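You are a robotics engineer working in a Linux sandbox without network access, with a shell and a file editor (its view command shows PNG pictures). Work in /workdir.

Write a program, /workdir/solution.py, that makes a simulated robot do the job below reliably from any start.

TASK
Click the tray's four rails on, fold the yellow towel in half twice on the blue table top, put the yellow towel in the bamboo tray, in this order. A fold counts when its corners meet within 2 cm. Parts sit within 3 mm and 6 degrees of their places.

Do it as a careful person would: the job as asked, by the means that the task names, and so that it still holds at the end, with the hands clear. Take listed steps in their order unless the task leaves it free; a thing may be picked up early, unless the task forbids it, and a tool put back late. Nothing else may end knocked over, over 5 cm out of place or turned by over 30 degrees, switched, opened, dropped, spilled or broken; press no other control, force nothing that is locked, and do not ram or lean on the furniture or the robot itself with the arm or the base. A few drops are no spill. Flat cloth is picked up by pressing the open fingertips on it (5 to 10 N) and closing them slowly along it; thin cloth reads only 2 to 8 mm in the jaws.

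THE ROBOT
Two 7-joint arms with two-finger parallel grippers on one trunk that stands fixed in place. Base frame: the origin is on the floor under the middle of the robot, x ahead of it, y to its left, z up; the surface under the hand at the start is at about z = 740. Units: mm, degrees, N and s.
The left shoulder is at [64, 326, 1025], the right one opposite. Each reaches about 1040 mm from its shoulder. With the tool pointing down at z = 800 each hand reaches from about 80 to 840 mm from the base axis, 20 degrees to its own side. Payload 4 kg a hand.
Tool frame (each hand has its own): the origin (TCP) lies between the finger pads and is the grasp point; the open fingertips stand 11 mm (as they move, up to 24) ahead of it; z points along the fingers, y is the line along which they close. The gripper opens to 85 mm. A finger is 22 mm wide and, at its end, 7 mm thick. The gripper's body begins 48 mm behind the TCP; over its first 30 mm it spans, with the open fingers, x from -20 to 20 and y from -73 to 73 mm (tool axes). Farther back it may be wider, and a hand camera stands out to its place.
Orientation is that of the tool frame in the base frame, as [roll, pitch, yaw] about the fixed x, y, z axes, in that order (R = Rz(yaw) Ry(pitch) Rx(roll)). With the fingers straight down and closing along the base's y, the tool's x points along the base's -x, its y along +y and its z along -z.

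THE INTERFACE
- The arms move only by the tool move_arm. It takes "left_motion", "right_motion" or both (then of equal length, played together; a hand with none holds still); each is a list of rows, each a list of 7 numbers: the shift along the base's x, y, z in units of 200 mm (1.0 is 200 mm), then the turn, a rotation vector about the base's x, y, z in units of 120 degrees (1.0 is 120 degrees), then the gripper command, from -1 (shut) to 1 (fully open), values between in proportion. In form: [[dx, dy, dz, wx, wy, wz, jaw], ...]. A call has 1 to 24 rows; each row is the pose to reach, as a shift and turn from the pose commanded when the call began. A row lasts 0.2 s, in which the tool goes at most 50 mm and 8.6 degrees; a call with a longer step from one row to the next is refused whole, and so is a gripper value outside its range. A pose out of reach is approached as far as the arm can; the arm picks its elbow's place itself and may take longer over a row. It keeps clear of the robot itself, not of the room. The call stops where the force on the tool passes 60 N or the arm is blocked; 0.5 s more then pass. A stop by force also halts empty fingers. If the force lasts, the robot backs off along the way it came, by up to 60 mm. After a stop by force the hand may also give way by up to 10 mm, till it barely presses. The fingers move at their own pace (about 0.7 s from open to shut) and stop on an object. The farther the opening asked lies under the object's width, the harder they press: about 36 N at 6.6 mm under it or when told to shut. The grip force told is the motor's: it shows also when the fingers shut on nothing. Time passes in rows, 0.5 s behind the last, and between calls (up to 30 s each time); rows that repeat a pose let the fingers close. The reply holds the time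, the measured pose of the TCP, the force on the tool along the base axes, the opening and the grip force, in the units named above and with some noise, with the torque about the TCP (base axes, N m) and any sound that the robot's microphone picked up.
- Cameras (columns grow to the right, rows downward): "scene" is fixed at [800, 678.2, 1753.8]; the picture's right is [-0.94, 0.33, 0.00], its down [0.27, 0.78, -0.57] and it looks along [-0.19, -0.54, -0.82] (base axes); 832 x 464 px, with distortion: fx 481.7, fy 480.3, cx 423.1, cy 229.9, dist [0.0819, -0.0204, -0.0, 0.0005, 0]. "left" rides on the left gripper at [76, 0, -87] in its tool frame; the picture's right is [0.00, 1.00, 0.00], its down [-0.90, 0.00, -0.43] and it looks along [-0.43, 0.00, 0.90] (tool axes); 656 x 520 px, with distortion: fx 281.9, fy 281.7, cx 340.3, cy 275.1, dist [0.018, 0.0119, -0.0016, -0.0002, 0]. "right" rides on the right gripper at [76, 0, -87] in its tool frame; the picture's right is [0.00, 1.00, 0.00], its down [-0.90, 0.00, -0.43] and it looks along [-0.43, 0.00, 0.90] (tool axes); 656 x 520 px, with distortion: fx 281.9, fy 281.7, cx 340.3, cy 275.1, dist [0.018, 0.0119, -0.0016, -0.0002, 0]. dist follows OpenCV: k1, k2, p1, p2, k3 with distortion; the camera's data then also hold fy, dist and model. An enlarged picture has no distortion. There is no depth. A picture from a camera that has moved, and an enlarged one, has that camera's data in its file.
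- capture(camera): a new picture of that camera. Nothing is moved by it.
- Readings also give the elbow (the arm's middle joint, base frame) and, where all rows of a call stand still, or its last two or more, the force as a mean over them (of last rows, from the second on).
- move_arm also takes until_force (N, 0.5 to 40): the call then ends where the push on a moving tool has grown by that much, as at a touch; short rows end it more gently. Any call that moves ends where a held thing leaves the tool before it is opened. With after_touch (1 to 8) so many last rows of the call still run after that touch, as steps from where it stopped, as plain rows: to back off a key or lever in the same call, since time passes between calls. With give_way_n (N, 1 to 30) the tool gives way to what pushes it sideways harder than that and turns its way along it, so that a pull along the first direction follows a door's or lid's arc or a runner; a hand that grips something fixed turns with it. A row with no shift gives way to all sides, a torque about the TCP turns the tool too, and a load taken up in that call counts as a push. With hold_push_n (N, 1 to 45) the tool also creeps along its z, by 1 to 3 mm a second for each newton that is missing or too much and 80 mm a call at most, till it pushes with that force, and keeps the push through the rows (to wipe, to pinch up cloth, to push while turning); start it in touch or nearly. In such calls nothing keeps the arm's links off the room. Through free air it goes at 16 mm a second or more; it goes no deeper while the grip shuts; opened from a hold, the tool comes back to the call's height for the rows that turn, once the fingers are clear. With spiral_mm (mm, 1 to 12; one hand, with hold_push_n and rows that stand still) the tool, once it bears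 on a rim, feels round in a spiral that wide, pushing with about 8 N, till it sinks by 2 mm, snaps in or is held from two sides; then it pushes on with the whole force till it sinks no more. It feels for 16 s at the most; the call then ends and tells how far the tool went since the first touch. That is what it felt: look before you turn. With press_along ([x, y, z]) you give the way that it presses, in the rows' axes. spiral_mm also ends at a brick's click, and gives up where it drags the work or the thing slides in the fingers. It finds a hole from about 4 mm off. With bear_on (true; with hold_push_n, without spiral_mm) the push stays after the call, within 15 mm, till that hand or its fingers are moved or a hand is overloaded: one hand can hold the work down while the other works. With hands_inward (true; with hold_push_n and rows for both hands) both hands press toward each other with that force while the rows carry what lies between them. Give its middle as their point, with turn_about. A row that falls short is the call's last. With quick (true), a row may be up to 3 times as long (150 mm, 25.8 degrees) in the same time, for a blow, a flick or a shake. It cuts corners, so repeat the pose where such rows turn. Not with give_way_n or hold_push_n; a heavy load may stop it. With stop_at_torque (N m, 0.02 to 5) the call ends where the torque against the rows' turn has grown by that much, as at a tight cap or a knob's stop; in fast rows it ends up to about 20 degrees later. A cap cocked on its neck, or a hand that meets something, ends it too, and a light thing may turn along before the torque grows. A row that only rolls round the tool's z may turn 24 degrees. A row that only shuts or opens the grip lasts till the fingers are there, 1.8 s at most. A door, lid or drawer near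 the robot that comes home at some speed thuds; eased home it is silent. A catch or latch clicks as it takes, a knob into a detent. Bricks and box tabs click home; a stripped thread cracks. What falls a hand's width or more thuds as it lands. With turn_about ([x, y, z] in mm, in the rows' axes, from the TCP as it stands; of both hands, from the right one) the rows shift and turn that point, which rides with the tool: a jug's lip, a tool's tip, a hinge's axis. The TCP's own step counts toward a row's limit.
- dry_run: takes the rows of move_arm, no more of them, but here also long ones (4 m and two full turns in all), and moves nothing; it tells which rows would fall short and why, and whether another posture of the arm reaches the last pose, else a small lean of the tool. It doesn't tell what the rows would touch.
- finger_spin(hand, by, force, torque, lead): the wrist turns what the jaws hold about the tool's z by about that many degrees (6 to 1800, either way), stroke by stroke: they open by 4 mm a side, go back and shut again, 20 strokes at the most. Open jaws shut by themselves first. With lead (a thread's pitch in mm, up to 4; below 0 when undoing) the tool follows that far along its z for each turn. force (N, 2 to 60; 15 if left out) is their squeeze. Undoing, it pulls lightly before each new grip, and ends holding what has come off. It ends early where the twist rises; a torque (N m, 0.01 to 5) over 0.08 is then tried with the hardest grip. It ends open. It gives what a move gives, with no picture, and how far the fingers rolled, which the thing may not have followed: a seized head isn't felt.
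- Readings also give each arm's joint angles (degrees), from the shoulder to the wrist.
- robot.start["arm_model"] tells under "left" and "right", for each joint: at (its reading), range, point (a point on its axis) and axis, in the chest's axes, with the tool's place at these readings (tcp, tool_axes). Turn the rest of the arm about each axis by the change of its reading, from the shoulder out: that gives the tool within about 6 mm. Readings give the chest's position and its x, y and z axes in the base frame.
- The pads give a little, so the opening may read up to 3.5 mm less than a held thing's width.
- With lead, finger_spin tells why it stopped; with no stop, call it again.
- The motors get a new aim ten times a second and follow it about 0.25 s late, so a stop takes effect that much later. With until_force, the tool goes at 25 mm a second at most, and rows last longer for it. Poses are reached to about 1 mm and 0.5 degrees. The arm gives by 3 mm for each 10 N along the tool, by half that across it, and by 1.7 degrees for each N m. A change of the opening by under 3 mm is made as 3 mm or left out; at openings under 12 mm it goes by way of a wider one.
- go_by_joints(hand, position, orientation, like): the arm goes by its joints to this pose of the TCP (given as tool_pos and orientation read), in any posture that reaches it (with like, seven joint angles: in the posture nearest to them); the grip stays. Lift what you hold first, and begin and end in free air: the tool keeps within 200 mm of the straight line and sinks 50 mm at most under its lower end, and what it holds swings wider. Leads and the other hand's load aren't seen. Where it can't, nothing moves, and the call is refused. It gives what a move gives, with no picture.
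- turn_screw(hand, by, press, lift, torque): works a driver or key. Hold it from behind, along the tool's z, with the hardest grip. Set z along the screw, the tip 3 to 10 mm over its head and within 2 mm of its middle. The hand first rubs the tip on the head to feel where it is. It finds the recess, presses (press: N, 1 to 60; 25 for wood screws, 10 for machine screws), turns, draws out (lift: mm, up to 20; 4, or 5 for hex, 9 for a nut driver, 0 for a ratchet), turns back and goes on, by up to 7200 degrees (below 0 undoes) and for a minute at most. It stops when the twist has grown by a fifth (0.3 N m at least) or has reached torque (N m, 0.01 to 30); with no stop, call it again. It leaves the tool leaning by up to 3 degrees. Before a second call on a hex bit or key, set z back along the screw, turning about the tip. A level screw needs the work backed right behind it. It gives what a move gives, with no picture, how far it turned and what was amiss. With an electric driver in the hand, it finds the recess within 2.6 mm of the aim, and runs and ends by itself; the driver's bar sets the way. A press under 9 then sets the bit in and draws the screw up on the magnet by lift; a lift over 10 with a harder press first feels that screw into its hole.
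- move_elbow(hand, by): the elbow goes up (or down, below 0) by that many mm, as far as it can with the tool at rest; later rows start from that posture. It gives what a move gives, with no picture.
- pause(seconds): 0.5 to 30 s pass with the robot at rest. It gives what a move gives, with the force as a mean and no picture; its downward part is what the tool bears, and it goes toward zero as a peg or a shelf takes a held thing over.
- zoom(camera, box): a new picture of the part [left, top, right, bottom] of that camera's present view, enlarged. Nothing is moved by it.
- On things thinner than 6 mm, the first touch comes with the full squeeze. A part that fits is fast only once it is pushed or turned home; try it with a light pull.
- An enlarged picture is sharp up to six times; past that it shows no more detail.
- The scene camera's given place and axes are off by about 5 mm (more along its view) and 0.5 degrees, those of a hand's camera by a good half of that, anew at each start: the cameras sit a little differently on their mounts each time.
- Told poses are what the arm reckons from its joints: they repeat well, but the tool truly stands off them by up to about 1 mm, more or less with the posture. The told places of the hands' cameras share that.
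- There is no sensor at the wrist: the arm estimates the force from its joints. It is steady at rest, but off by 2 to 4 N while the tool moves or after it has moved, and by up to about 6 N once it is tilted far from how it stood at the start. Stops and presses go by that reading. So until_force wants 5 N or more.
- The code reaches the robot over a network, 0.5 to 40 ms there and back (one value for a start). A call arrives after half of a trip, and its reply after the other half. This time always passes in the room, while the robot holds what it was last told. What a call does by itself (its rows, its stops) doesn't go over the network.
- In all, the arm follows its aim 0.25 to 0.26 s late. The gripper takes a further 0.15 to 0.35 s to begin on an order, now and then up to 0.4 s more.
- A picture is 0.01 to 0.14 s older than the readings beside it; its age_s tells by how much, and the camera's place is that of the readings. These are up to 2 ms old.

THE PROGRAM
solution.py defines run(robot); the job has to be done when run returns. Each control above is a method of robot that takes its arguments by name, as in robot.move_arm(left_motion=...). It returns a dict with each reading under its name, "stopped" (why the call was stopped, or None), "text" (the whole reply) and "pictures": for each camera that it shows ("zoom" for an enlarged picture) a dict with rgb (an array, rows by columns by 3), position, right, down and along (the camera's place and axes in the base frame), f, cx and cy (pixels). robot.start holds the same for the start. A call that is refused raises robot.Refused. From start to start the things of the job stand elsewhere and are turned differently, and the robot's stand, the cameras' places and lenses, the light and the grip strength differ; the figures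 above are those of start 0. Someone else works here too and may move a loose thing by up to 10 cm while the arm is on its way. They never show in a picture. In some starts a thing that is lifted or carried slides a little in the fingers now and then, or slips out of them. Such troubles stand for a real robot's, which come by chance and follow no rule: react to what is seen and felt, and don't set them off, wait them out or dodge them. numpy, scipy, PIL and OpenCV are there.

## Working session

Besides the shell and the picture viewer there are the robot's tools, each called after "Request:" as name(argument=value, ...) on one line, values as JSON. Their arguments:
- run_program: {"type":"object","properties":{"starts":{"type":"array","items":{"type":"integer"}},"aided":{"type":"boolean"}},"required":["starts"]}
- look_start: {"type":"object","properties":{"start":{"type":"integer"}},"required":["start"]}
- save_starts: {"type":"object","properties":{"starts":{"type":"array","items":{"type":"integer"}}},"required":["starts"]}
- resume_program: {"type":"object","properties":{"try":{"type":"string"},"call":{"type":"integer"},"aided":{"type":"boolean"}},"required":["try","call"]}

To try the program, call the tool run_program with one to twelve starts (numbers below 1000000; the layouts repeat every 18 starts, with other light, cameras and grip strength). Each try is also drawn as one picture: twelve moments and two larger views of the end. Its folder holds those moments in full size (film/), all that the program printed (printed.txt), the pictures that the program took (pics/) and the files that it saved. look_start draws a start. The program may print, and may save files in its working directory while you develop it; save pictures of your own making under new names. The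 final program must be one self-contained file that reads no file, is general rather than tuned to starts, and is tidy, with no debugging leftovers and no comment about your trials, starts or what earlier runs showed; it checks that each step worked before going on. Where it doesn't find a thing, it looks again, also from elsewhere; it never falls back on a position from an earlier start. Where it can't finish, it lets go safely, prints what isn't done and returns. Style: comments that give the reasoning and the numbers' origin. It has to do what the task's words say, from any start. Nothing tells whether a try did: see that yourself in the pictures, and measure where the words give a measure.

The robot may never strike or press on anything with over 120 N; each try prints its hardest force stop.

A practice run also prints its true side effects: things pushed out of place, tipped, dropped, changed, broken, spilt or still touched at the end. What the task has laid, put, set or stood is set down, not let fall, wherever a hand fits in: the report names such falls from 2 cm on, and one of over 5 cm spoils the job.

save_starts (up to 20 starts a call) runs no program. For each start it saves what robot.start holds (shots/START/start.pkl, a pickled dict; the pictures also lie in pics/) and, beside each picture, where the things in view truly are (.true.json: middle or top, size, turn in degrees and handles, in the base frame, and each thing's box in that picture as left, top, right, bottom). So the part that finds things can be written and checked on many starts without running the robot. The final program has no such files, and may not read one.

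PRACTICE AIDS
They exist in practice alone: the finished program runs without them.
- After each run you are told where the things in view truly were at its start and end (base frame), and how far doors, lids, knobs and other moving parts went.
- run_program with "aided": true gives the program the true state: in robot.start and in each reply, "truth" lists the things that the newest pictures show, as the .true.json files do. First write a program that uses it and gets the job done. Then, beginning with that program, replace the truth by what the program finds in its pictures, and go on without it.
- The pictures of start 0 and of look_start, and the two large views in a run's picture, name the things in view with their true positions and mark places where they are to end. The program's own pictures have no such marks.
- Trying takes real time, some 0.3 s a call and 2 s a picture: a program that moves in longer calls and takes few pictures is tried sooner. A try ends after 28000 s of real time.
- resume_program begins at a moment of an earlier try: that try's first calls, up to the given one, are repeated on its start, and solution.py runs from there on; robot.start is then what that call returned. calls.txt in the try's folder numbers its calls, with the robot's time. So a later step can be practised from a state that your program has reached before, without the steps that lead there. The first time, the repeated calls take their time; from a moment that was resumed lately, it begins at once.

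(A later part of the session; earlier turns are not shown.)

```bash
cd /workdir; cat dev/railwork.py
```

```text
# ---------------------------------------------------------------- handling the tray

BAR_AHEAD = 12.0        # an upright rail's bar is held this far ahead of the TCP: the pads cover it
SEATED_Z = RIM_Z + BAR_HEIGHT[UPRIGHT] + BAR_AHEAD      # the TCP's height on a rail that is home
CARRY_Z = 865.0         # clear of the crumpled towel, which stands 70 high


def update_tray(bench, *views):
    """Measure the tray afresh, and search round its old place if someone has moved it.
    Its sides keep their numbers."""
    tray, _ = fit_tray(views, bench.tray, bench.filled)
    if tray is None:
        rough = search_tray(views[0], bench.tray[:2], 160)
        if rough is None:
            return False
        rough[2] = bench.tray[2] + wrap(rough[2] - bench.tray[2], 180)
        tray, _ = fit_tray(views, rough, bench.filled)
    if tray is not None:
        bench.tray = tray
    return tray is not None


def locate_tray(bench):
    """Look for the tray where it was, then over the whole top. Returns the picture that showed it."""
    for shift in (None, (-50, -280), (60, -330), (-60, -60), (-120, -400)):
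        if shift:
            rough = search_tray(bench.look_at("right", bench.table + shift, 540), bench.table + shift, 330)
            if rough is None:
                continue
            if bench.tray is not None:
                rough[2] = bench.tray[2] + wrap(rough[2] - bench.tray[2], 180)
            bench.tray = rough
        if bench.tray is not None:
            view = bench.look_at("right", bench.tray[:2], 430)
            if update_tray(bench, view):
                return view
    raise Stuck("the tray was not found")


def calibrate_on_tray(bench):
    """The pins take a rail only within 1.5 mm, and the camera's told place is off by 3. Seen from
    three headings the tray must stay put, which gives the camera's true place."""
    for _ in range(3):
        locate_tray(bench)
        bearing = outward("right", bench.tray)
        views = [bench.look_at("right", bench.tray[:2], 300, bearing + turn) for turn in (120, 0, -120)]
        tray, mount = fit_tray(views, bench.tray, bench.filled, np.zeros(6))
        if tray is not None:
            bench.tray, bench.mount["right"] = tray, mount
            return
    raise Stuck("the tray could not be measured")


def drag_tray(bench, goal):
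    """Slide the tray to that pose by the middle of one side, and see where it came to stand."""
    for _ in range(3):
        start = bench.tray.copy()
        if dist(start[:2], goal[:2]) < 12 and abs(goal[2] - start[2]) < 5:
            return
        stages = [start + (goal - start) * t for t in np.linspace(0, 1, 7)]
        # The side that stays nearest the shoulder is the surest to be in reach all the way.
        k = min(range(4), key=lambda k: max(dist(slot(t, k)[0], (420, -326)) for t in stages))
        z = SEATED_Z - 2 if k in bench.filled else FLOOR_Z + TIP + 4
        middle, out, _ = slot(stages[3], k)
        heading = heading_near("right", middle, angle(across(out)), 180) - stages[3][2]
        path = [pose(at(slot(t, k)[0], z), heading + t[2], opening=0) for t in stages]
        bench.move(right=changed(path[0], at(path[0], CARRY_Z), opening=40))
        if not take_hold(bench, "right", changed(path[0], opening=40)):
            locate_tray(bench)
            continue
        try:
            bench.move(right=path[1:], step=12, turn=4)
        finally:
            bench.grip("right", 40)
            bench.lift("right", CARRY_Z)
        locate_tray(bench)
    if dist(bench.tray[:2], goal[:2]) > 25 or abs(goal[2] - bench.tray[2]) > 12:
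        raise Mishap("the tray did not follow the hand")


def take_hold(bench, hand, q):
    """Come down on a rail or the tray's rim, feeling for the last stretch, and shut the jaws on it."""
    bench.move(**{hand: changed(q, shift=-30 * axes(q)[:, 2])})
    # The fingertips may meet the tray's floor or the table a little early, but nothing higher.
    if not bench.move(**{hand: q}, step=5, until_force=12) or bench.q[hand][2] < q[2] + 11:
        bench.grip(hand, 0)
        if holds_bar(bench, hand):
            return True
        bench.grip(hand, q[6])
    bench.lift(hand, CARRY_Z)
    return False


def holds_bar(bench, hand):
    return bench.q[hand][6] < 5 and 10 < bench.width(hand) < 22     # 13 to 15, or 19 over its edges


# ---------------------------------------------------------------- clicking the rails on

def can_reach(hand, xy):
    return in_reach(hand, pose(at(xy, CARRY_Z), 0))


def rail_ends(rail):
    return rail.middle[:2] + np.outer([1, -1], way(rail.heading)) * rail.length / 2


def hand_for(rail):
    """Only the right hand reaches the tray, and it needs the rail upright; the left can turn one over to it."""
    return "right" if rail.roll == UPRIGHT else "left"


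def measure_rail(bench, hand, rough):
    """Look at a rail from the side and from above. That tells how it lies and, after a fall, how high."""
    heading = heading_near(hand, rough.middle, rough.heading, 180)
    side = across(way(heading))
    side *= np.sign(side @ ([480, 100 * SIDE[hand]] - rough.middle[:2]))
    views = [bench.look_at(hand, rough.middle[:2] + s * side, 320, heading) for s in (180, 0)][::-1]
    close = find_rails(views[0], bench, rough.middle[:2], 60, 1)
    if not close:
        return None
    rail = close[0][0]
    round_it = grid(rail.middle, rail.heading, (rail.length / 2 + 15, 32), TABLE_Z, 8.0)[:, [0, -1]]
    alone = ((views[0].sample(round_it, views[0].red) < 0.15) | (bench.inside(round_it) < 12)).mean() > 0.95
    rail = fit_rail([(v, rail_evidence(v, bench)) for v in views], rail, TABLE_Z if alone else TABLE_Z + 70)
    if alone and hand == "left":        # it lies on the top, so a wrong height is the camera's error
        error = (TABLE_Z - foot_of(rail)) / views[0].R[2, 2]
        bench.mount[hand][2] += error
        rail = rail._replace(middle=rail.middle + error * views[0].R[2])
    if alone or foot_of(rail) < TABLE_Z + 6:
        rail = rail._replace(middle=at(rail.middle, TABLE_Z + BAR_HEIGHT[rail.roll]), pitch=0.0)
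    return rail


def loose_rails(bench, skip):
    """Rough places of loose rails: those in the overview, then those that show from elsewhere."""
    def ranked(views):
        found = [f for v in views for f in find_rails(v, bench, v.place[:2] - [60, 0], 450, 4 - len(bench.filled))]
        # One that fell on the tray is in the way. Lying ones come next: they leave room to move the others.
        found.sort(key=lambda f: (f[1] < 0.3, dist(f[0].middle[:2], bench.tray[:2]) > 190,
                                  f[0].roll != LYING, f[0].middle[1]))
        return [rail for rail, _ in found]

    first = ranked(bench.overview)
    yield from first[skip:] + first[:skip]
    for hand, shift in (("left", (90, 200)), ("right", (90, -200)), ("left", (-170, 50)), ("right", (-120, -380))):
        yield from ranked([bench.look_at(hand, bench.table + shift, 480)])


def spot_rail(bench, skip):
    """A loose rail and the hand that is to take it, which has measured it."""
    for rough in loose_rails(bench, skip):
        hand = hand_for(rough)
        if not can_reach(hand, rough.middle):
            hand = min(HANDS, key=lambda h: dist(rough.middle, SHOULDER[h]))
        rail = measure_rail(bench, hand, rough)
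        if rail and hand_for(rail) != hand and can_reach(OTHER[hand], rail.middle):
            hand = OTHER[hand]
            rail = measure_rail(bench, hand, rail)
        if rail:
            return hand, rail
    raise Mishap("no loose rail was found")


def pick_rail(bench, hand, rail, along, lean=(0.0, 0.0)):
    """Take the rail that far from its middle along its heading and lift it. Returns the grasp."""
    point = rail.middle + along * axis_of(rail)
    lean = lean + np.clip(rail.pitch, -25, 25) * way(rail.heading)
    q = reaching(hand, point, heading_near(hand, rail.middle, rail.heading, 180), lean, 34)
    # A rail that lies flat is taken with the fingertips 2 mm over the table.
    q[:3] = point - axes(q)[:, 2] * (BAR_AHEAD if rail.roll == UPRIGHT else TIP + 2 - BAR_HEIGHT[rail.roll])
    bench.move(**{hand: changed(q, shift=-90 * axes(q)[:, 2])})
    if not take_hold(bench, hand, q):
        raise Mishap("the jaws missed the rail")
    q = bench.q[hand].copy()
    bench.lift(hand, CARRY_Z)
    return q


def free_place(bench, hand):
    """Middle and heading for a rail on the open top, where both hands reach it."""
    cell = 5.0
    level = grid((520, 0), 0, (300, 450), TABLE_Z, cell)
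    votes = sum(v.sample(level, 2.0 * v.blue - v.seen) for v in bench.overview)
    room = ndimage.distance_transform_edt((votes > 0) & (bench.inside(level) > 20)) * cell
    spots = np.array([p for p in level[::3, ::3, :2].reshape(-1, 2)
                      if p[0] > 330 and all(dist(p, SHOULDER[h][:2]) < 670 for h in HANDS)])
    places = []
    for heading in range(0, 180, 15):
        line = spots[:, None] + np.linspace(-LONG / 2, LONG / 2, 15)[:, None] * way(heading)
        clear = ndimage.map_coordinates(room, np.moveaxis(line - level[0, 0, :2], 2, 0) / cell, order=1).min(1)
        # 55 mm all round is room enough; beyond that the shorter way is better.
        merit = np.minimum(clear, 55) - 0.01 * np.linalg.norm(spots - bench.q[hand][:2], axis=1)
        places.append((merit.max(), heading, spots[merit.argmax()]))
    _, heading, spot = max(places)
    return spot, heading_near(hand, spot, heading, 180)


def set_down(bench, hand, along=0.0):
    """Put the held rail, whose middle lies that far toward the camera, on a free part of the top."""
    spot, heading = free_place(bench, hand)
    q = pose(at(spot - along * way(heading), CARRY_Z), heading, opening=0)
    bench.lift(hand, CARRY_Z)
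    bench.move(**{hand: q})
    bench.move(**{hand: changed(q, at(q, 800))})
    bench.move(**{hand: changed(q, at(q, 752))}, step=5, until_force=6)
    bench.grip(hand, 36)
    bench.lift(hand, CARRY_Z)


def move_rail(bench, hand, rail, shift):
    """Move a rail into the open: from the top's edge, from on top of something, or toward the other hand.
    shift moves the grasp along it."""
    ends = rail_ends(rail)
    inner = 1.0 if bench.inside(ends[0]) > bench.inside(ends[1]) else -1.0
    along = np.clip(shift + inner * (rail.length / 2 - 60) * (bench.inside(ends).min() < 12),
                    35 - rail.length / 2, rail.length / 2 - 35)     # between the posts
    point, side = rail.middle[:2] + along * way(rail.heading), across(way(rail.heading))
    # Things stand 6 cm beyond the edge, and the knuckles are as wide: the hand leans away from them.
    side *= np.sign(bench.inside(point - side) - bench.inside(point + side))
    grasp = pick_rail(bench, hand, rail, along, 15 * side * (bench.inside(point) < 30))
    set_down(bench, hand, -along * way(rail.heading) @ way(grasp[3]))


def hand_over(bench, rail):
    """The left hand takes the rail and passes it to the right one. Each leans 45 degrees toward the
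    other, so the rail comes a quarter turn nearer to upright."""
    grasp = pick_rail(bench, "left", rail, -30.0)      # between the middle and a short rail's post
    place = np.array([max(bench.table[0] - 120, 480.0), bench.table[1] + 30, CARRY_Z + 15])
    turned = abs(wrap(grasp[3] - rail.heading)) > 90
    giver = pose(place, -180.0 * turned, (0, -45), 0)
    giver[:3] += [-30, 0, 0] - axes(giver)[:, 2] * (grasp[2] - rail.middle[2])
    taker = pose(place, 0, (0, 45), 40)
    taker[:3] += [12, 0, 0] - axes(taker)[:, 2] * BAR_AHEAD
    ready = changed(taker, shift=-90 * axes(taker)[:, 2])
    bench.move(left=giver, right=ready)
    bench.move(right=taker, step=25)
    bench.grip("right", 0)
    if not holds_bar(bench, "right"):
        bench.grip("right", 40)
        bench.move(right=ready)
        raise Mishap("the right hand missed the rail")
    bench.grip("left", 40)
    bench.move(left=changed(bench.q["left"], shift=-90 * axes(giver)[:, 2]))


def rail_in_hand(view, q, length):
    """How far toward the camera the held rail's middle lies from the TCP, from where its end shows."""
    evidence = (2 * rail_coloured(view) - 1) * view.seen
    shifts = np.arange(-40.0, 106.0 - length / 2, 0.25)     # the picture ends 107 ahead of the TCP
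    rails = [Rail(q[:3] + at(s * way(q[3]), -BAR_AHEAD), q[3], length, UPRIGHT) for s in shifts]
    merits = [(evidence[window] * cover).sum() for window, cover in (rail_mask(view, r) for r in rails)]
    k = int(np.argmax(ndimage.gaussian_filter1d(merits, 2.0)))
    if not 4 < k < len(shifts) - 4 or rail_score(view, evidence, rails[k])[1] < -0.1:
        raise Mishap("the rail does not sit right in the hand")
    return shifts[k] + 1.2      # its rounded end makes it look that much shorter


def seat_rail(bench, length):
    """Press the rail that the right hand holds onto the pins of a free side, until it clicks."""
    sides = [k for k in range(4) if k not in bench.filled and slot(bench.tray, k)[2] == length]
    if not sides:
        raise Mishap("the rail's length was misjudged")
    k = max(sides, key=lambda k: dist(slot(bench.tray, k)[0], SHOULDER["right"][:2]))
    for attempt in range(4):
        middle, out, _ = slot(bench.tray, k)
        heading = heading_near("right", middle, angle(across(out)), 180)
        # The whole tray only fits in the picture crosswise. From the last pose, the held rail's end
        # shows against the tray's light floor.
        looks = [(heading, 30, 1000)]
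        if length == LONG:
            looks = [(heading_near("right", middle, heading + 90, 180), 30, 1000), (heading, 100, 970)]
        views, before = [], bench.tray
        for turn, back, z in looks:
            bench.move(right=pose(at(before[:2] - back * way(turn), z), turn, opening=0), left=aside("left"))
            views.append(bench.look("right"))
        if not update_tray(bench, *views):
            raise Mishap("the tray is not where it was")
        if dist(before[:2], bench.tray[:2]) > 25:
            continue
        shift = rail_in_hand(views[-1], bench.q["right"], length)
        middle, out, _ = slot(bench.tray, k)
        heading += wrap(angle(across(out)) - heading, 180)
        # The posts meet the pins' tips 10 mm above home.
        home = pose(at(middle - shift * way(heading), SEATED_Z), heading, opening=0)
        bench.move(right=[changed(home, shift=(0, 0, z)) for z in (60, 28)])
        clicks = bench.clicks
        if bench.move(right=changed(home, shift=(0, 0, -12)), step=3, until_force=8):
            feel = {"spiral_mm": 3} if attempt else {}
            bench.move(right=bench.q["right"], rest=8, hold_push_n=30 + 3 * attempt, **feel)
        if bench.clicks > clicks:
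            bench.filled.add(k)
            bench.grip("right", 40)
            bench.lift("right", CARRY_Z)
            return
        bench.lift("right", CARRY_Z)
    raise Mishap("the rail did not click home")


def empty_hands(bench):
    """After a mishap, a rail that a hand still holds goes back on the table."""
    for hand in sorted(HANDS, key=lambda h: holds_bar(bench, h)):
        if holds_bar(bench, hand):
            bench.move(**{OTHER[hand]: aside(OTHER[hand])})
            set_down(bench, hand)
        elif bench.q[hand][6] < 5 or bench.q[hand][2] < CARRY_Z - 5:
            bench.grip(hand, 40)
            bench.lift(hand, CARRY_Z + 40)


def check_rails(bench):
    """Strike off each side whose rail does not show in its place."""
    view = locate_tray(bench)
    evidence = (2 * rail_coloured(view) - 1) * view.seen
    bench.filled = {k for k in bench.filled if rail_score(view, evidence, seated_rail(bench.tray, k))[1] > 0.45}


def bring_tray_in_reach(bench):
    sides = [slot(bench.tray, k)[0] for k in range(4) if k not in bench.filled]
    beyond = max(dist(m, SHOULDER["right"][:2]) for m in sides) - 690
    if beyond > 0:
        if bench.tray_home is None:
            bench.tray_home = bench.tray.copy()
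        drag_tray(bench, bench.tray - [*(beyond + 25) * way(outward("right", bench.tray)), 0])
    return beyond > 0


def click_rails_on(bench):
    calibrate_on_tray(bench)
    mishaps = 0     # in a row; what fails again is tried with another grasp, then with another rail
    for _ in range(32):
        try:
            empty_hands(bench)
            if len(bench.filled) == 4:
                check_rails(bench)
            if len(bench.filled) == 4:
                return
            if not update_tray(bench, bench.look_over()[1]):
                locate_tray(bench)
            if bring_tray_in_reach(bench):
                continue
            hand, rail = spot_rail(bench, mishaps // 5)
            if (mishaps > 1 or hand != hand_for(rail) or foot_of(rail) > TABLE_Z + 1
                    or bench.inside(rail_ends(rail)).min() < 12):
                move_rail(bench, hand, rail, (0, 0, 35, -35, 0)[mishaps % 5])
            elif hand == "left":
                hand_over(bench, rail)
            else:       # a little toward the camera, so that even a long rail's end is in the picture
                pick_rail(bench, hand, rail, 14 * way(heading_near(hand, rail.middle, rail.heading, 180) - rail.heading)[0])
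            if holds_bar(bench, "right") and rail.roll != OVERTURNED:
                seat_rail(bench, rail.length)
            mishaps = 0
        except Mishap as mishap:
            print("Trying again, because", mishap)
            mishaps += 1
    raise Stuck("not all rails went on")


def survey(bench):
    for hand in HANDS:
        bench.reset_posture(hand, viewing(hand, (560.0, 280.0 * SIDE[hand], TABLE_Z), 0, 560))
    bench.move(**{h: changed(bench.q[h], opening=85) for h in HANDS})
    bench.table = find_table([bench.look(hand) for hand in HANDS])
```

```bash
cd /workdir; cat dev/towel.py dev/towelwork.py
```

```text
# ---------------------------------------------------------------- seeing the towel

TOWEL = np.array([450.0, 313.0])    # length and width, measured flat
CELL = 2.0


class Shape(namedtuple("Shape", "corners faults")):
    """A quadrilateral. Side k runs from corner k to the next; its fault is how far the outline strays from it."""

    def side(self, k):
        return self.corners[k % 4], self.corners[(k + 1) % 4]

    def side_middle(self, k):
        return np.mean(self.side(k), axis=0)

    @property
    def size(self):
        """From side 2 to side 0, and from side 3 to side 1."""
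        return np.array([dist(self.side_middle(k), self.side_middle(k + 2)) for k in (0, 1)])

    @property
    def lengths(self):
        return np.array([dist(*self.side(k)) for k in range(4)])

    @property
    def skew(self):
        """The difference of the diagonals."""
        return abs(dist(*self.corners[::2]) - dist(*self.corners[1::2]))


def tray_box(tray):
    return np.array([at(tray[:2] + u * way(tray[2]) * TRAY_HALF[0] + v * across(way(tray[2])) * TRAY_HALF[1], z)
                     for u in (-1, 1) for v in (-1, 1) for z in (TABLE_Z, RAIL_TOP)])


def fourfold(image):
    """Edge directions as complex numbers that are alike for edges at right angles."""
    g = ndimage.gaussian_filter(image, 0.8, order=(1, 0)) + 1j * ndimage.gaussian_filter(image, 0.8, order=(0, 1))
    return g ** 4 / (np.abs(g) ** 2 + 1e-9)


class Cloth:
    """The towel from above, on a map of the top whose rows run along x and whose columns run along y."""

    def __init__(self, bench, view, z=TABLE_Z + 2):
        level = grid(bench.table, 0, TABLE_HALF + 60, z, CELL)
        self.view, self.xy = view, level[..., :2]
        red, self.yellow, seen = view.sample(level, view.red), view.sample(level, view.yellow), view.shows(level)
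        dyed = view.sample(level, view.dyed) > 0.5
        # On the blue, all that is reddish is towel. Before wood or the floor only its dye tells it.
        on_blue = seen & (bench.inside(level) > 5) & (view.sample(level, view.region(tray_box(bench.tray))) == 0)
        mask = ndimage.binary_closing(ndimage.binary_opening(dyed, disc(1)), disc(5)) | (on_blue & (red > 0.2))
        labels, count = ndimage.label(ndimage.binary_opening(mask, disc(1)))
        self.mask = ndimage.binary_fill_holes(labels == 1 + np.bincount(labels[dyed], minlength=count + 2)[1:].argmax())
        self.area = self.mask.sum() * CELL ** 2 / TOWEL.prod()      # as a share of the flat towel's
        if self.area < 0.05:
            raise Mishap("the towel is not in the picture")
        self.middle = self.xy[self.mask].mean(0)
        self.whole = seen[ndimage.binary_dilation(self.mask, disc(2))].all()
        self.weave = fourfold(self.yellow) * ndimage.binary_erosion(self.mask, disc(2))
        contour = max(cv2.findContours(self.mask.astype(np.uint8), cv2.RETR_EXTERNAL, cv2.CHAIN_APPROX_NONE)[0], key=len)
        cells = tuple(contour[:, 0, ::-1].T)
        self.outline = self.xy[cells]
        # The share of a disc round a point of the outline that is cloth: a quarter at a corner, half on a hem.
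        share = cv2.filter2D(self.mask.astype(np.float32), -1, disc(20) / disc(20).sum())[cells]
        share += np.linspace(0, 1e-4, len(share))       # no ties
        self.pointed = ramp(-share, -0.40, -0.27) * (share == ndimage.minimum_filter1d(share, 41, mode="wrap"))

    def inner(self, k):
        """A point well on the cloth behind point k of the outline."""
        return self.xy[self.mask & (np.linalg.norm(self.xy - self.outline[k], axis=2) < 42)].mean(0)

    def has_moved(self, view):
        """Whether that picture shows blue top well within the outline, or dye well outside it."""
        level = np.dstack([self.xy, np.full(self.mask.shape, TABLE_Z + 2)])
        depth = CELL * (ndimage.distance_transform_edt(self.mask) - ndimage.distance_transform_edt(~self.mask))
        blue, dyed = view.sample(level, view.blue) > 0.9, view.sample(level, view.dyed) > 0.9
        # What stands up from the top seems to lie farther out, the more so the lower the camera is.
        margin = 10 if self.shape(0).faults.max() < 8 and self.area > 0.4 else 70
        return (blue & (depth > margin / 3 + 3)).sum() + (dyed & (depth < -margin)).sum() > 150

    def shape(self, toward):
        """The four straight sides that the outline keeps to most. Side 0 faces along the plaid, about
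        toward that heading; the others follow to the left. Cloth shears, so each side may be askew."""
        heading = toward + wrap(np.degrees(np.angle(self.weave.sum())) / 4 - toward, 90)
        lines = []
        for k in range(4):
            normals = way(heading + 90 * k + np.arange(-12.0, 12.1))
            out = self.outline @ normals
            levels = out.max(0) - np.arange(0.0, 36.0)[:, None]
            votes = (np.abs(out[:, None] - levels) < 2.5).sum(0)
            i, j = np.unravel_index(votes.argmax(), votes.shape)
            on = self.outline[np.abs(out[:, j] - levels[i, j]) < 4]
            normal = np.linalg.eigh(np.cov(on.T) + 100 * np.eye(2) - 100 * np.outer(normals[:, j], normals[:, j]))[1][:, 0]
            normal *= np.sign(normal @ normals[:, j])
            lines.append([*normal, on.mean(0) @ normal + CELL / 2])
        lines = np.array(lines)
        corners = np.array([np.linalg.solve(lines[[k - 1, k], :2], lines[[k - 1, k], 2]) for k in range(4)])
        gaps = [np.linalg.norm(np.linspace(a, b, 60)[:, None] - self.outline, axis=2).min(1).max()
                for a, b in zip(corners, np.roll(corners, -1, 0))]
        return Shape(corners, np.maximum(gaps, (self.outline @ lines[:, :2].T - lines[:, 2]).max(0)))


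# ---------------------------------------------------------------- handling cloth

def tray_gap(bench, xy):
    """How far xy lies from the tray's outline."""
    local = (np.asarray(xy) - bench.tray[:2]) @ np.array([way(bench.tray[2]), across(way(bench.tray[2]))]).T
    return np.linalg.norm(np.maximum(np.abs(local) - TRAY_HALF, 0), axis=-1)


def near_x(bench):
    """How near to the robot cloth may lie."""
    return max(bench.table[0] - TABLE_HALF[0] + 25, 390.0)


def free_y(bench, width, wanted):
    """The y nearest to wanted at which cloth of that width lies clear of the tray and of the top's left edge."""
    return min(max(wanted, tray_box(bench.tray)[:, 1].max() + width / 2 + 30),
               bench.table[1] + TABLE_HALF[1] - width / 2 - 40)


def see_towel(bench, distance=420.0):
    """The whole towel in one picture of the right hand's camera, which is the calibrated one."""
    xy = bench.table - [50, 0] if bench.towel is None else bench.towel
    for shift in (None, (-60, 120), (-60, -200), (80, 0), (-120, 260)):
        if shift:
            xy, distance = bench.table + shift, 540.0
        for _ in range(3):
            view = bench.look_at("right", xy, distance)
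            update_tray(bench, view)
            try:
                cloth = Cloth(bench, view)
            except Mishap:
                break
            bench.towel = cloth.middle
            if cloth.whole and dist(cloth.middle, xy) < 100:
                return cloth
            xy, distance = cloth.middle, min(distance + 70 * (not cloth.whole), 560.0)
    raise Stuck("the towel was not found")


def hover(bench, poses, height=110.0):
    """Bring the hands named over these poses, with the other one out of the way."""
    bench.go_empty(30, **{h: changed(poses[h], shift=height * UP) if h in poses else aside(h) for h in HANDS})


def carry(bench, stations, step=18.0):
    """Take the held cloth through these poses of the hands, and make sure that it is still held."""
    bench.move(**{h: [s[h] for s in stations] for h in stations[0]}, step=step)
    if min(bench.width(h) for h in stations[0]) < 0.7:
        raise Mishap("the cloth slipped from the fingers")


def let_go(bench):
    """Open the hands and draw them back. One that is blocked by the other gets a second turn."""
    for hand in 2 * HANDS:
        try:
            if bench.q[hand][6] < 30:
                bench.grip(hand, 50)
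            q = bench.q[hand]
            if q[2] < CARRY_Z:
                bench.move(**{hand: reaching(hand, tip_of(q) + [0, 15 * SIDE[hand], CARRY_Z + 40 - q[2]], q[3], q[4:6], q[6])})
        except Mishap:
            pass


# ---------------------------------------------------------------- spreading the towel

CORNERS = np.array([(1, -1), (1, 1), (-1, 1), (-1, -1)])      # by the signs of x and y


def plan_slide(bench, tracks):
    """For one or two tracks of equal length: the poses of the hands that can follow them, or None."""
    if len(tracks) == 2:        # the left hand rather takes what lies left, or farther out
        tracks = sorted(tracks, key=lambda t: -np.mean(t, axis=0) @ way(55))
        choices = [dict(zip(HANDS, order)) for order in (tracks, tracks[::-1])]
    else:
        choices = [{h: tracks[0]} for h in sorted(HANDS, key=lambda h: dist(SHOULDER[h][:2], np.mean(tracks[0], axis=0)))]
    for choice in choices:
        line = choice["left"][0] - choice["right"][0] if len(choice) == 2 else np.array([0.0, 200.0])
        # Side by side the hands need 150 mm; for less they lean apart.
        lean = max(0.0, 150 - np.linalg.norm(line)) / 4 * unit(line)
        plan = {h: [reaching(h, at(xy, TABLE_Z + 8), heading_near(h, track[0], angle(line) - 90, 180), -SIDE[h] * lean, 0)
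                    for xy in track] for h, track in choice.items()}
        over = {h: changed(plan[h][0], shift=(0, 0, 110)) if h in plan else aside(h) for h in HANDS}
        if bench.can_do([over] + [{**over, **{h: plan[h][i] for h in plan}} for i in range(len(tracks[0]))]):
            return plan
    return None


def slide(bench, cloth, plan):
    """Press shut fingertips on the cloth with 7 N and slide them along, after a last look that it still
    lies as it did. A pinch near a corner would curl it for good; a fingertip just slips once it is taut."""
    hover(bench, {h: plan[h][0] for h in plan})
    if cloth.has_moved(bench.look(max(plan))):
        raise Mishap("the towel has been moved")
    bench.move(**{h: plan[h][0] for h in plan})
    bench.move(**{h: bench.q[h] for h in plan}, rest=6, hold_push_n=7, press_along=DOWN)
    bench.move(**{h: [changed(q, shift=(bench.q[h][2] - plan[h][0][2]) * UP) for q in plan[h][1:]] for h in plan},
               step=12, hold_push_n=7, press_along=DOWN)
    bench.move(**{h: changed(plan[h][-1], shift=80 * UP) for h in plan})
    bench.part()
    bench.move(**{h: changed(bench.q[h], opening=85) for h in plan})


def handle(bench, cloth, corner):
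    """Where to press on the cloth to draw out that corner (signs of x and y), and how surely it is one."""
    out = (cloth.outline - cloth.middle) * corner
    merit = out.sum(1) / 280 + cloth.pointed
    merit[(out.min(1) < 0) | (tray_gap(bench, cloth.outline) < 40) | (bench.inside(cloth.outline) < 10)] = -1
    k = merit.argmax()
    return cloth.outline[k] + 16 * unit(cloth.inner(k) - cloth.outline[k]), max(cloth.pointed[k], 0.3) * (merit[k] > 0)


def draw_out(bench, cloth, size, drawn):
    """Slide the two corners that gain most by it to where the flat towel has them. drawn counts, for each
    corner, how much it has been drawn lately: one that did not follow must not be tried for ever."""
    half = size / 2
    centre = np.array([near_x(bench) + half[0], free_y(bench, size[1], 50)])
    starts, sure = map(np.array, zip(*(handle(bench, cloth, corner) for corner in CORNERS)))
    goals = centre + CORNERS * (half - 12)
    strokes = []
    for picks in ([0, 1], [1, 2], [2, 3], [3, 0], [0, 2], [1, 3], [0], [1], [2], [3]):
        if sure[picks].min() == 0 or (len(picks) == 2 and dist(*starts[picks]) < 70):
            continue
        # Cloth can't be pushed. So the hands part first, and then go on only along the line between them.
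        shift = np.zeros(2)
        for k in picks:
            shift = np.where((starts[k] - goals[k] - shift) * CORNERS[k] > 0, starts[k] - goals[k], shift)
        ends = goals[picks] + shift * (CORNERS[picks].sum(0) != 0)
        gain = sure[picks] ** 2 / (1 + drawn[picks]) @ np.minimum(np.linalg.norm(ends - starts[picks], axis=1) + 5, 120)
        # A pull along a diagonal shears the weave.
        gain *= 0.6 if picks in ([0, 2], [1, 3]) else 1
        strokes.append((gain, picks, [[starts[k], goals[k] + shift, end] for k, end in zip(picks, ends)]))
    for _, picks, tracks in sorted(strokes, key=lambda stroke: -stroke[0]):
        plan = plan_slide(bench, tracks)
        if plan:
            drawn /= 2
            drawn[picks] += 1
            slide(bench, cloth, plan)
            bench.towel = (centre + cloth.middle) / 2
            return
    raise Mishap("no corner of the towel can be reached")


def unroll(bench, cloth, shape, k):
    """Slide that side of the cloth inward: a flap folded under it clings to the table and rolls out."""
    a, b = shape.side(k)
    inward, along = unit(shape.side_middle(k + 2) - shape.side_middle(k)), unit(b - a)
    # The flaps that are left at this stage are up to 50 mm deep, and take twice that to roll out.
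    for spots in ((-110, 110), (0,)):
        plan = plan_slide(bench, [[(a + b) / 2 + s * along + depth * inward for depth in (70, 190)] for s in spots])
        if plan:
            return slide(bench, cloth, plan)


def spread(bench):
    """Work the towel until it lies open and within reach. Ripples do no harm, for it is hung up next; flaps do."""
    drawn, unrolled, before = np.zeros(4), np.zeros(4), 0.0
    for stroke in range(24):
        try:
            cloth = see_towel(bench)
            shape = cloth.shape(0)
            size = TOWEL if shape.size[0] > 380 else TOWEL[::-1]
            short = np.tile(size[::-1], 2) - shape.lengths
            # The cloth bends over about 25 mm, so no flap is smaller; a stubborn towel is allowed more by and by.
            allowed = 9 + max(stroke - 12, 0) / 2
            tucked = shape.faults.max() > allowed or short.max() > allowed + 6
            placed = shape.corners[:, 0].min() < near_x(bench) + 30 and in_reach("right", pose(at(shape.corners[2], 830), 0))
            if not tucked and shape.skew < 25 and placed:
                return cloth, shape
            if tucked and 0.8 < cloth.area < before + 0.08:
                k = np.argmax(shape.faults + np.maximum(np.roll(short, 1), np.roll(short, -1)) / 2 - 15 * unrolled)
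                unrolled[k] += 1
                drawn[:], before = 0, 0.0
                unroll(bench, cloth, shape, k)
            else:
                before = cloth.area
                draw_out(bench, cloth, size, drawn)
        except Mishap as mishap:
            print("Trying again, because", mishap)
            let_go(bench)
    raise Stuck("the towel would not lie flat")
```

```bash
cd /workdir; cat dev/foldwork.py
```

```text
# ---------------------------------------------------------------- holding the towel by an edge

# How a hand holds an edge: its fingertips lie depth behind that edge and inset within the side edge.
# turn is its heading less that of the line from the right hand to the left; lean is how it lets go.
Hold = namedtuple("Hold", "depth inset turn lean")
PINCH = 42.0            # so much cloth buckles up between the jaws; less is too stiff
BITE, NIP = 26.0, 18.0  # a corner held flat: the fingertips' depth, and their inset
P = dict(short1=2.0, shear=5.0, z1=18.0, zl1=0.0, inset=20.0, taut1=0.9, crease1={'left': 227.0, 'right': 224.0}, tries=3, tol=3.5, gain=1.3,
         pat=[(8, 50), (4, 7), (26, 7), (26, 60)], gap2=2.0,
         short2=13.0, in2=0.0, taut2=0.9, H=65.0, sl=-12.0, sz=14.0, sy=0.0, spat=None, lift=70.0, slean=6.0, sopen=40.0)


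def find_corner(bench, view, guess, outward):
    """The corner of the cloth, within 50 mm of guess, that points in that direction."""
    level = grid(guess, angle(outward), (70, 50), TABLE_Z + 2, 1.0)
    reddish = (view.sample(level, view.red) > 0.22) & view.shows(level) & (bench.inside(level) > 3)
    labels, count = ndimage.label(ndimage.binary_opening(reddish, disc(1)))
    dye = np.bincount(labels[view.sample(level, view.dyed) > 0.5], minlength=count + 2)[1:]
    points = level[labels == 1 + dye.argmax()][:, :2]
    reach = (points - guess) @ unit(outward)
    if dye.max() < 200 or reach.max() > 66:
        raise Mishap("a corner of the towel is not where it should be")
    # The middle of the outermost 4 mm of a right-angled corner lies 3 mm behind its point.
    return points[reach > reach.max() - 4].mean(0) + 3 * unit(outward)


def find_crease(view, guess, ahead):
    """How far beyond guess the cloth ends in that direction."""
    level = grid(guess, angle(ahead), (60, 15), TABLE_Z + 6, 1.0)
    blue = (view.sample(level, view.red) < 0.22) & view.shows(level)
    return float(np.median(np.where(blue.any(0), blue.argmax(0), 120))) - 60


def pinch_edge(bench, holds, corners, heading, inward, lean=2.5):
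    """One finger pins the cloth, the other stands just off its edge and sweeps that up against the first.
    The jaws lean a little, so that the outer finger surely reaches the top."""
    def astride(corners):
        tips = {h: corners[h] + PINCH * inward - SIDE[h] * holds[h].inset * way(heading) for h in holds}
        return {h: finger_pose(reaching(h, at(tips[h], TABLE_Z + 8), heading + holds[h].turn, lean * inward, PINCH + 12), -inward)
                for h in holds}

    hover(bench, astride(corners), 70)
    seen = {h: find_corner(bench, bench.look(h), corners[h], SIDE[h] * way(heading) - inward) for h in holds}
    if max(dist(seen[h], corners[h]) for h in holds) > 25:
        raise Mishap("the towel has been moved")
    bench.move(**astride(seen))
    bench.move(**{h: bench.q[h] for h in holds}, rest=6, hold_push_n=12)
    bench.move(**{h: [changed(bench.q[h], opening=w, shift=at(inward, 0) * (bench.q[h][6] - w) / 2)
                      for w in np.linspace(bench.q[h][6] - 4, 0, 11)] for h in holds}, rest=2, hold_push_n=12)
    if min(bench.width(h) for h in holds) < 0.7:
        raise Mishap("the fingers missed the cloth")
    return seen


def scoop(bench, hand, corner, heading, inward, layers):
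    """Go under the edge beside the other hand, which holds it up, run along it and take the corner flat
    between the pads. A pinch there would curl the corner and shift its layers. Returns where it lay."""
    def jaws(far, depth, opening, rise=0.0):
        # At 58 degrees the open knuckles just clear the top; the lower finger is 7 mm thick.
        tip = at(corner + far * along + depth * inward, TABLE_Z + 7 + rise)
        return finger_pose(tip_pose(tip, heading - 180, 58 * inward, opening), inward)

    along = way(heading)
    entry = (tip_of(bench.q[OTHER[hand]])[:2] - corner) @ along - 90
    bench.move(**{hand: [jaws(entry, -30, 70, 150), jaws(entry, -15, 70)]})
    seen = find_corner(bench, bench.look(hand), corner, -along - inward)
    dbg_seen(bench, corner, seen)
    bench.move(**{hand: jaws(entry, BITE + 6, 70)}, step=8)
    corner = corner + along * ((seen - corner) @ along)
    bench.move(**{hand: jaws(NIP, BITE, 50)}, step=8)
    bench.move(**{hand: [jaws(NIP, BITE, w) for w in (40, 30, 22, 14, 6, 0)]}, rest=2)
    dbg_mark(bench, "scooped", 0)
    if bench.width(hand) < 0.7 * layers:
        raise Mishap("the fingers did not get the corner")
    return corner


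def take_side(bench, corner, crease, inward, hold, layers):
    """Take a side of the folded towel: the left hand pinches it near the crease, where the layers can't
    shift, and lifts it; the right hand scoops the loose corners."""
    along = unit(crease - corner)
    crease = pinch_edge(bench, {"left": hold}, {"left": crease - 8 * along}, angle(along), inward)["left"]
    carry(bench, [{"left": changed(bench.q["left"], shift=at(-8 * along, P['lift']))}], 12)
    return {"left": crease, "right": scoop(bench, "right", corner, angle(along), inward, layers)}


def holding(holds, corners, heading, ahead, place, share=1.0):
    """The hands in the upright planes that run ahead from these corners. place(hand) tells how far and
    how high; share is the part of its last lean that a hand has by then."""
    station = {}
    for hand, hold in holds.items():
        far, high = place(hand)
        spot = corners[hand] - SIDE[hand] * hold.inset * way(heading) + far * ahead
        station[hand] = reaching(hand, at(spot, TABLE_Z + high), heading + hold.turn, share * hold.lean * ahead, 0)
    return station


def ends(middle, heading, width):
    return {h: middle + SIDE[h] * way(heading) * width / 2 for h in HANDS}


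def hang_up(bench, holds, corners, heading, inward, goal, turn, height, least=0.35):
    """Peel the cloth off the top by its held edge, and swing it round until that edge stands so high
    over the goal with that heading. The hands keep their distance."""
    sense = np.sign(inward @ across(way(heading)))
    start = (corners["left"] + corners["right"]) / 2
    width = dist(*(tip_of(bench.q[h]) for h in HANDS)) + sum(hold.inset for hold in holds.values())
    stations = []
    for done, rise in ((0.0, 0.12), (0.3, 0.4), (0.6, 0.7), (0.85, 1.0), (1.0, 1.0)):
        turned = heading + done * (turn - heading)
        middle = start + done * (goal - start) + inward * (35 + 0.35 * height * rise) * (1 - done)
        stations.append(holding(holds, ends(middle, turned, width), turned, sense * across(way(turned)),
                                lambda h: (0.0, rise * (height - holds[h].depth)), 1 - (1 - least) * (0.15 + 0.85 * done)))
    carry(bench, stations, 20)
    return ends(goal, turn, width)


def release(bench, holds, poses, outward, wide=44.0):
    """Open so that the held edge springs flat, with the finger still that could drag it. A hand that
    has a finger under the cloth draws it out before it rises."""
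    under = {h: holds[h].lean > 0 for h in holds}
    opened = {h: [finger_pose(changed(poses[h], opening=w), -outward if under[h] else outward)
                  for w in np.linspace(12, 24 if under[h] else wide, 4)] for h in holds}
    bench.move(**opened)
    dbg_mark(bench, "open")
    away = {h: [-(30 + 20 * (holds[h].lean > 45)) * axes(poses[h])[:, 2] * [1, 1, holds[h].lean < 45] + z * UP if under[h]
                else (z + 30) * UP for z in (0, 50)] for h in holds}
    bench.move(**{h: [reaching(h, tip_of(q[-1]) + shift, q[-1][3], q[-1][4:6], q[-1][6]) for shift in away[h]]
                  for h, q in opened.items()}, step=10)
    dbg_mark(bench, "off")


def smooth(bench, spots, heading, outward):
    """A pinched edge stays arched. Shut fingertips brush that out, just above the doubled cloth."""
    def tips(far, high):
        return {h: reaching(h, at(spots[h] + far * outward, TABLE_Z + high), heading, opening=0) for h in spots}

    path = [tips(*place) for place in P['pat']]
    bench.move(**path[0], rest=2)
    bench.move(**{h: [s[h] for s in path[1:]] for h in spots}, step=10)
    dbg_mark(bench, "smoothed")


# ---------------------------------------------------------------- folding

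class Fold:
    """Lay the lower part of the hanging cloth ahead from about these corners, and the upper part back
    on it. Turning an edge over would leave the held part tucked under; this way it keeps its face up."""

    def __init__(self, bench, holds, corners, heading, length, overhang=0.0):
        self.bench, self.holds, self.corners, self.heading = bench, holds, corners, heading
        self.ahead = across(way(heading)) * (1 if heading < 80 else -1)
        self.shift = {h: 0.0 for h in HANDS}
        self.crease = (length - overhang) / 2 - 3       # the bend itself takes 6 mm
        self.top = {h: self.crease + overhang - holds[h].depth for h in HANDS}      # from there to the fingertips

    def go(self, place, share, step=15):
        corners = {h: self.corners[h] + self.shift[h] * way(self.heading) for h in HANDS}
        station = holding(self.holds, corners, self.heading, self.ahead, lambda h: place(h, self.top[h]), share)
        carry(self.bench, [station], step)
        return station

    def touch_down(self, brush):
        """The lower edge meets the top at a flat angle, so that it trails instead of stubbing."""
        self.go(lambda h, top: (40 - brush, self.crease + top + 8), 0.35)
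        self.go(lambda h, top: (80, self.crease + top - 19), 0.35)

    def lay_lower(self, overshoot=45):
        self.go(lambda h, top: (self.crease + overshoot, top), 0.3)
        self.go(lambda h, top: (self.crease + 5, top - 2), 0.3)

    def find_corners(self):
        """Each hand goes by its own camera, whose error cancels between taking a corner and laying it.
        Sideways the left just follows the right, so that the held edge is neither stretched nor slack."""
        side, width = way(self.heading), (self.corners["left"] - self.corners["right"]) @ way(self.heading)
        self.corners = {h: find_corner(self.bench, self.bench.look(h), self.corners[h], SIDE[h] * side - self.ahead)
                        for h in HANDS}
        dbg_corners(self.bench, self.corners)
        self.corners["left"] += side * (width - (self.corners["left"] - self.corners["right"]) @ side)

    def lay_upper(self, taut):
        """The crease rolls back while the upper part is drawn taut, and stays once that lies on the lower."""
        self.go(lambda h, top: (self.crease, 0) + taut[h] * top * way(128), 0.6, 12)
        self.go(lambda h, top: (self.crease - 0.73 * top, 0.3 * top), 0.9, 12)

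    def lower_lengths(self):
        inset = {h: -SIDE[h] * 35 * way(self.heading) for h in HANDS}
        return {h: self.crease + find_crease(self.bench.look(h), self.corners[h] + self.crease * self.ahead + inset[h], self.ahead)
                for h in HANDS}

    def set_down(self, short, high):
        return self.go(lambda h, top: (self.crease - top + short[h], high[h]), 1.0, 12)


def first_fold(bench, shape):
    """Take the left hem, and leave the towel with both hems toward the robot."""
    far, near = shape.side(1)
    heading = angle(far - near)
    inward = -across(way(heading))
    holds = {h: Hold(38.0, P['inset'], 0.0, P['zl1']) for h in HANDS}
    corners = pinch_edge(bench, holds, {"left": far, "right": near}, heading, inward)
    # The right hand needs 160 mm beside the tray for the second fold.
    middle, ahead = np.array([near_x(bench) + 35, free_y(bench, TOWEL[1] + 130, 60) + 65]), way(0)
    corners = hang_up(bench, holds, corners, heading, inward, middle - 40 * ahead, 90, TOWEL[0] + 30)
    fold = Fold(bench, holds, {h: corners[h] + 40 * ahead for h in HANDS}, 90, TOWEL[0])
    fold.touch_down(40)
    taut, shift = P['taut1'], 0.0
    for attempt in range(P['tries']):
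        if attempt:
            fold.go(lambda h, top: (fold.crease - 0.45 * top, 0.7 * top), 0.6)
            fold.shift = {h: 0.0 for h in HANDS}
        fold.lay_lower()
        fold.find_corners()
        fold.shift = {h: shift for h in HANDS}
        fold.lay_upper({h: taut for h in HANDS})
        errors = {h: length - P['crease1'][h] for h, length in fold.lower_lengths().items()}
        dbg_trial(bench, (taut, shift), list(errors.values()))
        if max(map(abs, errors.values())) <= P['tol']:
            break
        taut = np.clip(taut + (errors["left"] + errors["right"]) / 2 / 130, 0.75, 1.0)
        shift = np.clip(shift - (errors["left"] - errors["right"]) / P['gain'], -30, 30)
    fold.shift = {h: P['shear'] for h in HANDS}
    down = fold.set_down({h: P['short1'] for h in HANDS}, {h: P['z1'] for h in HANDS})
    release(bench, holds, down, -ahead)
    if P['pat']:
        smooth(bench, {h: tip_of(down[h])[:2] for h in HANDS}, 90, -ahead)
    bench.towel = middle + ahead * TOWEL[0] / 4


def second_fold(bench, shape):
    """Take the right side, and leave the towel with its corners away from the robot."""
    corner, crease = shape.side(3)
    heading, turn = angle(crease - corner), P['H']
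    inward, ahead = across(way(heading)), across(way(turn))
    holds = {"left": Hold(36.0, 26.0, 0.0, -5.0), "right": Hold(BITE, NIP + 7, -180.0, 58.0)}
    corners = take_side(bench, corner, crease, inward, holds["left"], 2)
    middle = np.array([near_x(bench) + 185, free_y(bench, 480, 30)])
    corners = hang_up(bench, holds, corners, heading, inward, middle - 90 * ahead, turn, TOWEL[1] + 30)
    fold = Fold(bench, holds, {h: corners[h] + 90 * ahead for h in HANDS}, turn, TOWEL[1])
    fold.touch_down(90)
    fold.lay_lower()
    fold.find_corners()
    fold.shift = {'right': P['in2'], 'left': P['in2'] + P['gap2']}
    fold.lay_upper({h: P['taut2'] for h in HANDS})
    dbg_trial(bench, P['taut2'], list(fold.lower_lengths().values()))
    release(bench, holds, fold.set_down({"left": 0, "right": P['short2']}, {"left": 10, "right": 14}), -ahead)
    bench.towel = middle + ahead * TOWEL[1] / 4


def stow(bench, shape):
    """Carry the twice folded towel by its crease, where the layers can't shift, into the tray. It trails
    behind the hands, so that it comes to lie flat."""
    left, right = shape.side(1)
    heading, turn = angle(left - right), 90 + wrap(bench.tray[2] - 90, 180)
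    inward, ahead, length = -across(way(heading)), -across(way(turn)), TOWEL[1] / 2
    holds = {h: Hold(38.0, 26.0, 0.0, P['sl']) for h in HANDS}
    corners = pinch_edge(bench, holds, {"left": left, "right": right}, heading, inward, P['slean'])
    corners = hang_up(bench, holds, corners, heading, inward, shape.corners.mean(0), turn, length + 85)
    corners = ends(bench.tray[:2] + (P['sy'] - length / 2) * ahead, turn, dist(*corners.values()))
    for far, high, share in ((115, 200, 0), (120, 135, 0), (95, 90, 0.3), (55, 45, 1), (38, 8 + P['sz'], 1)):
        down = holding(holds, corners, turn, ahead, lambda h: (far, high), share)
        carry(bench, [down], 15)
    release(bench, holds, down, -ahead, P['sopen'])
    bench.towel = bench.tray[:2]
```

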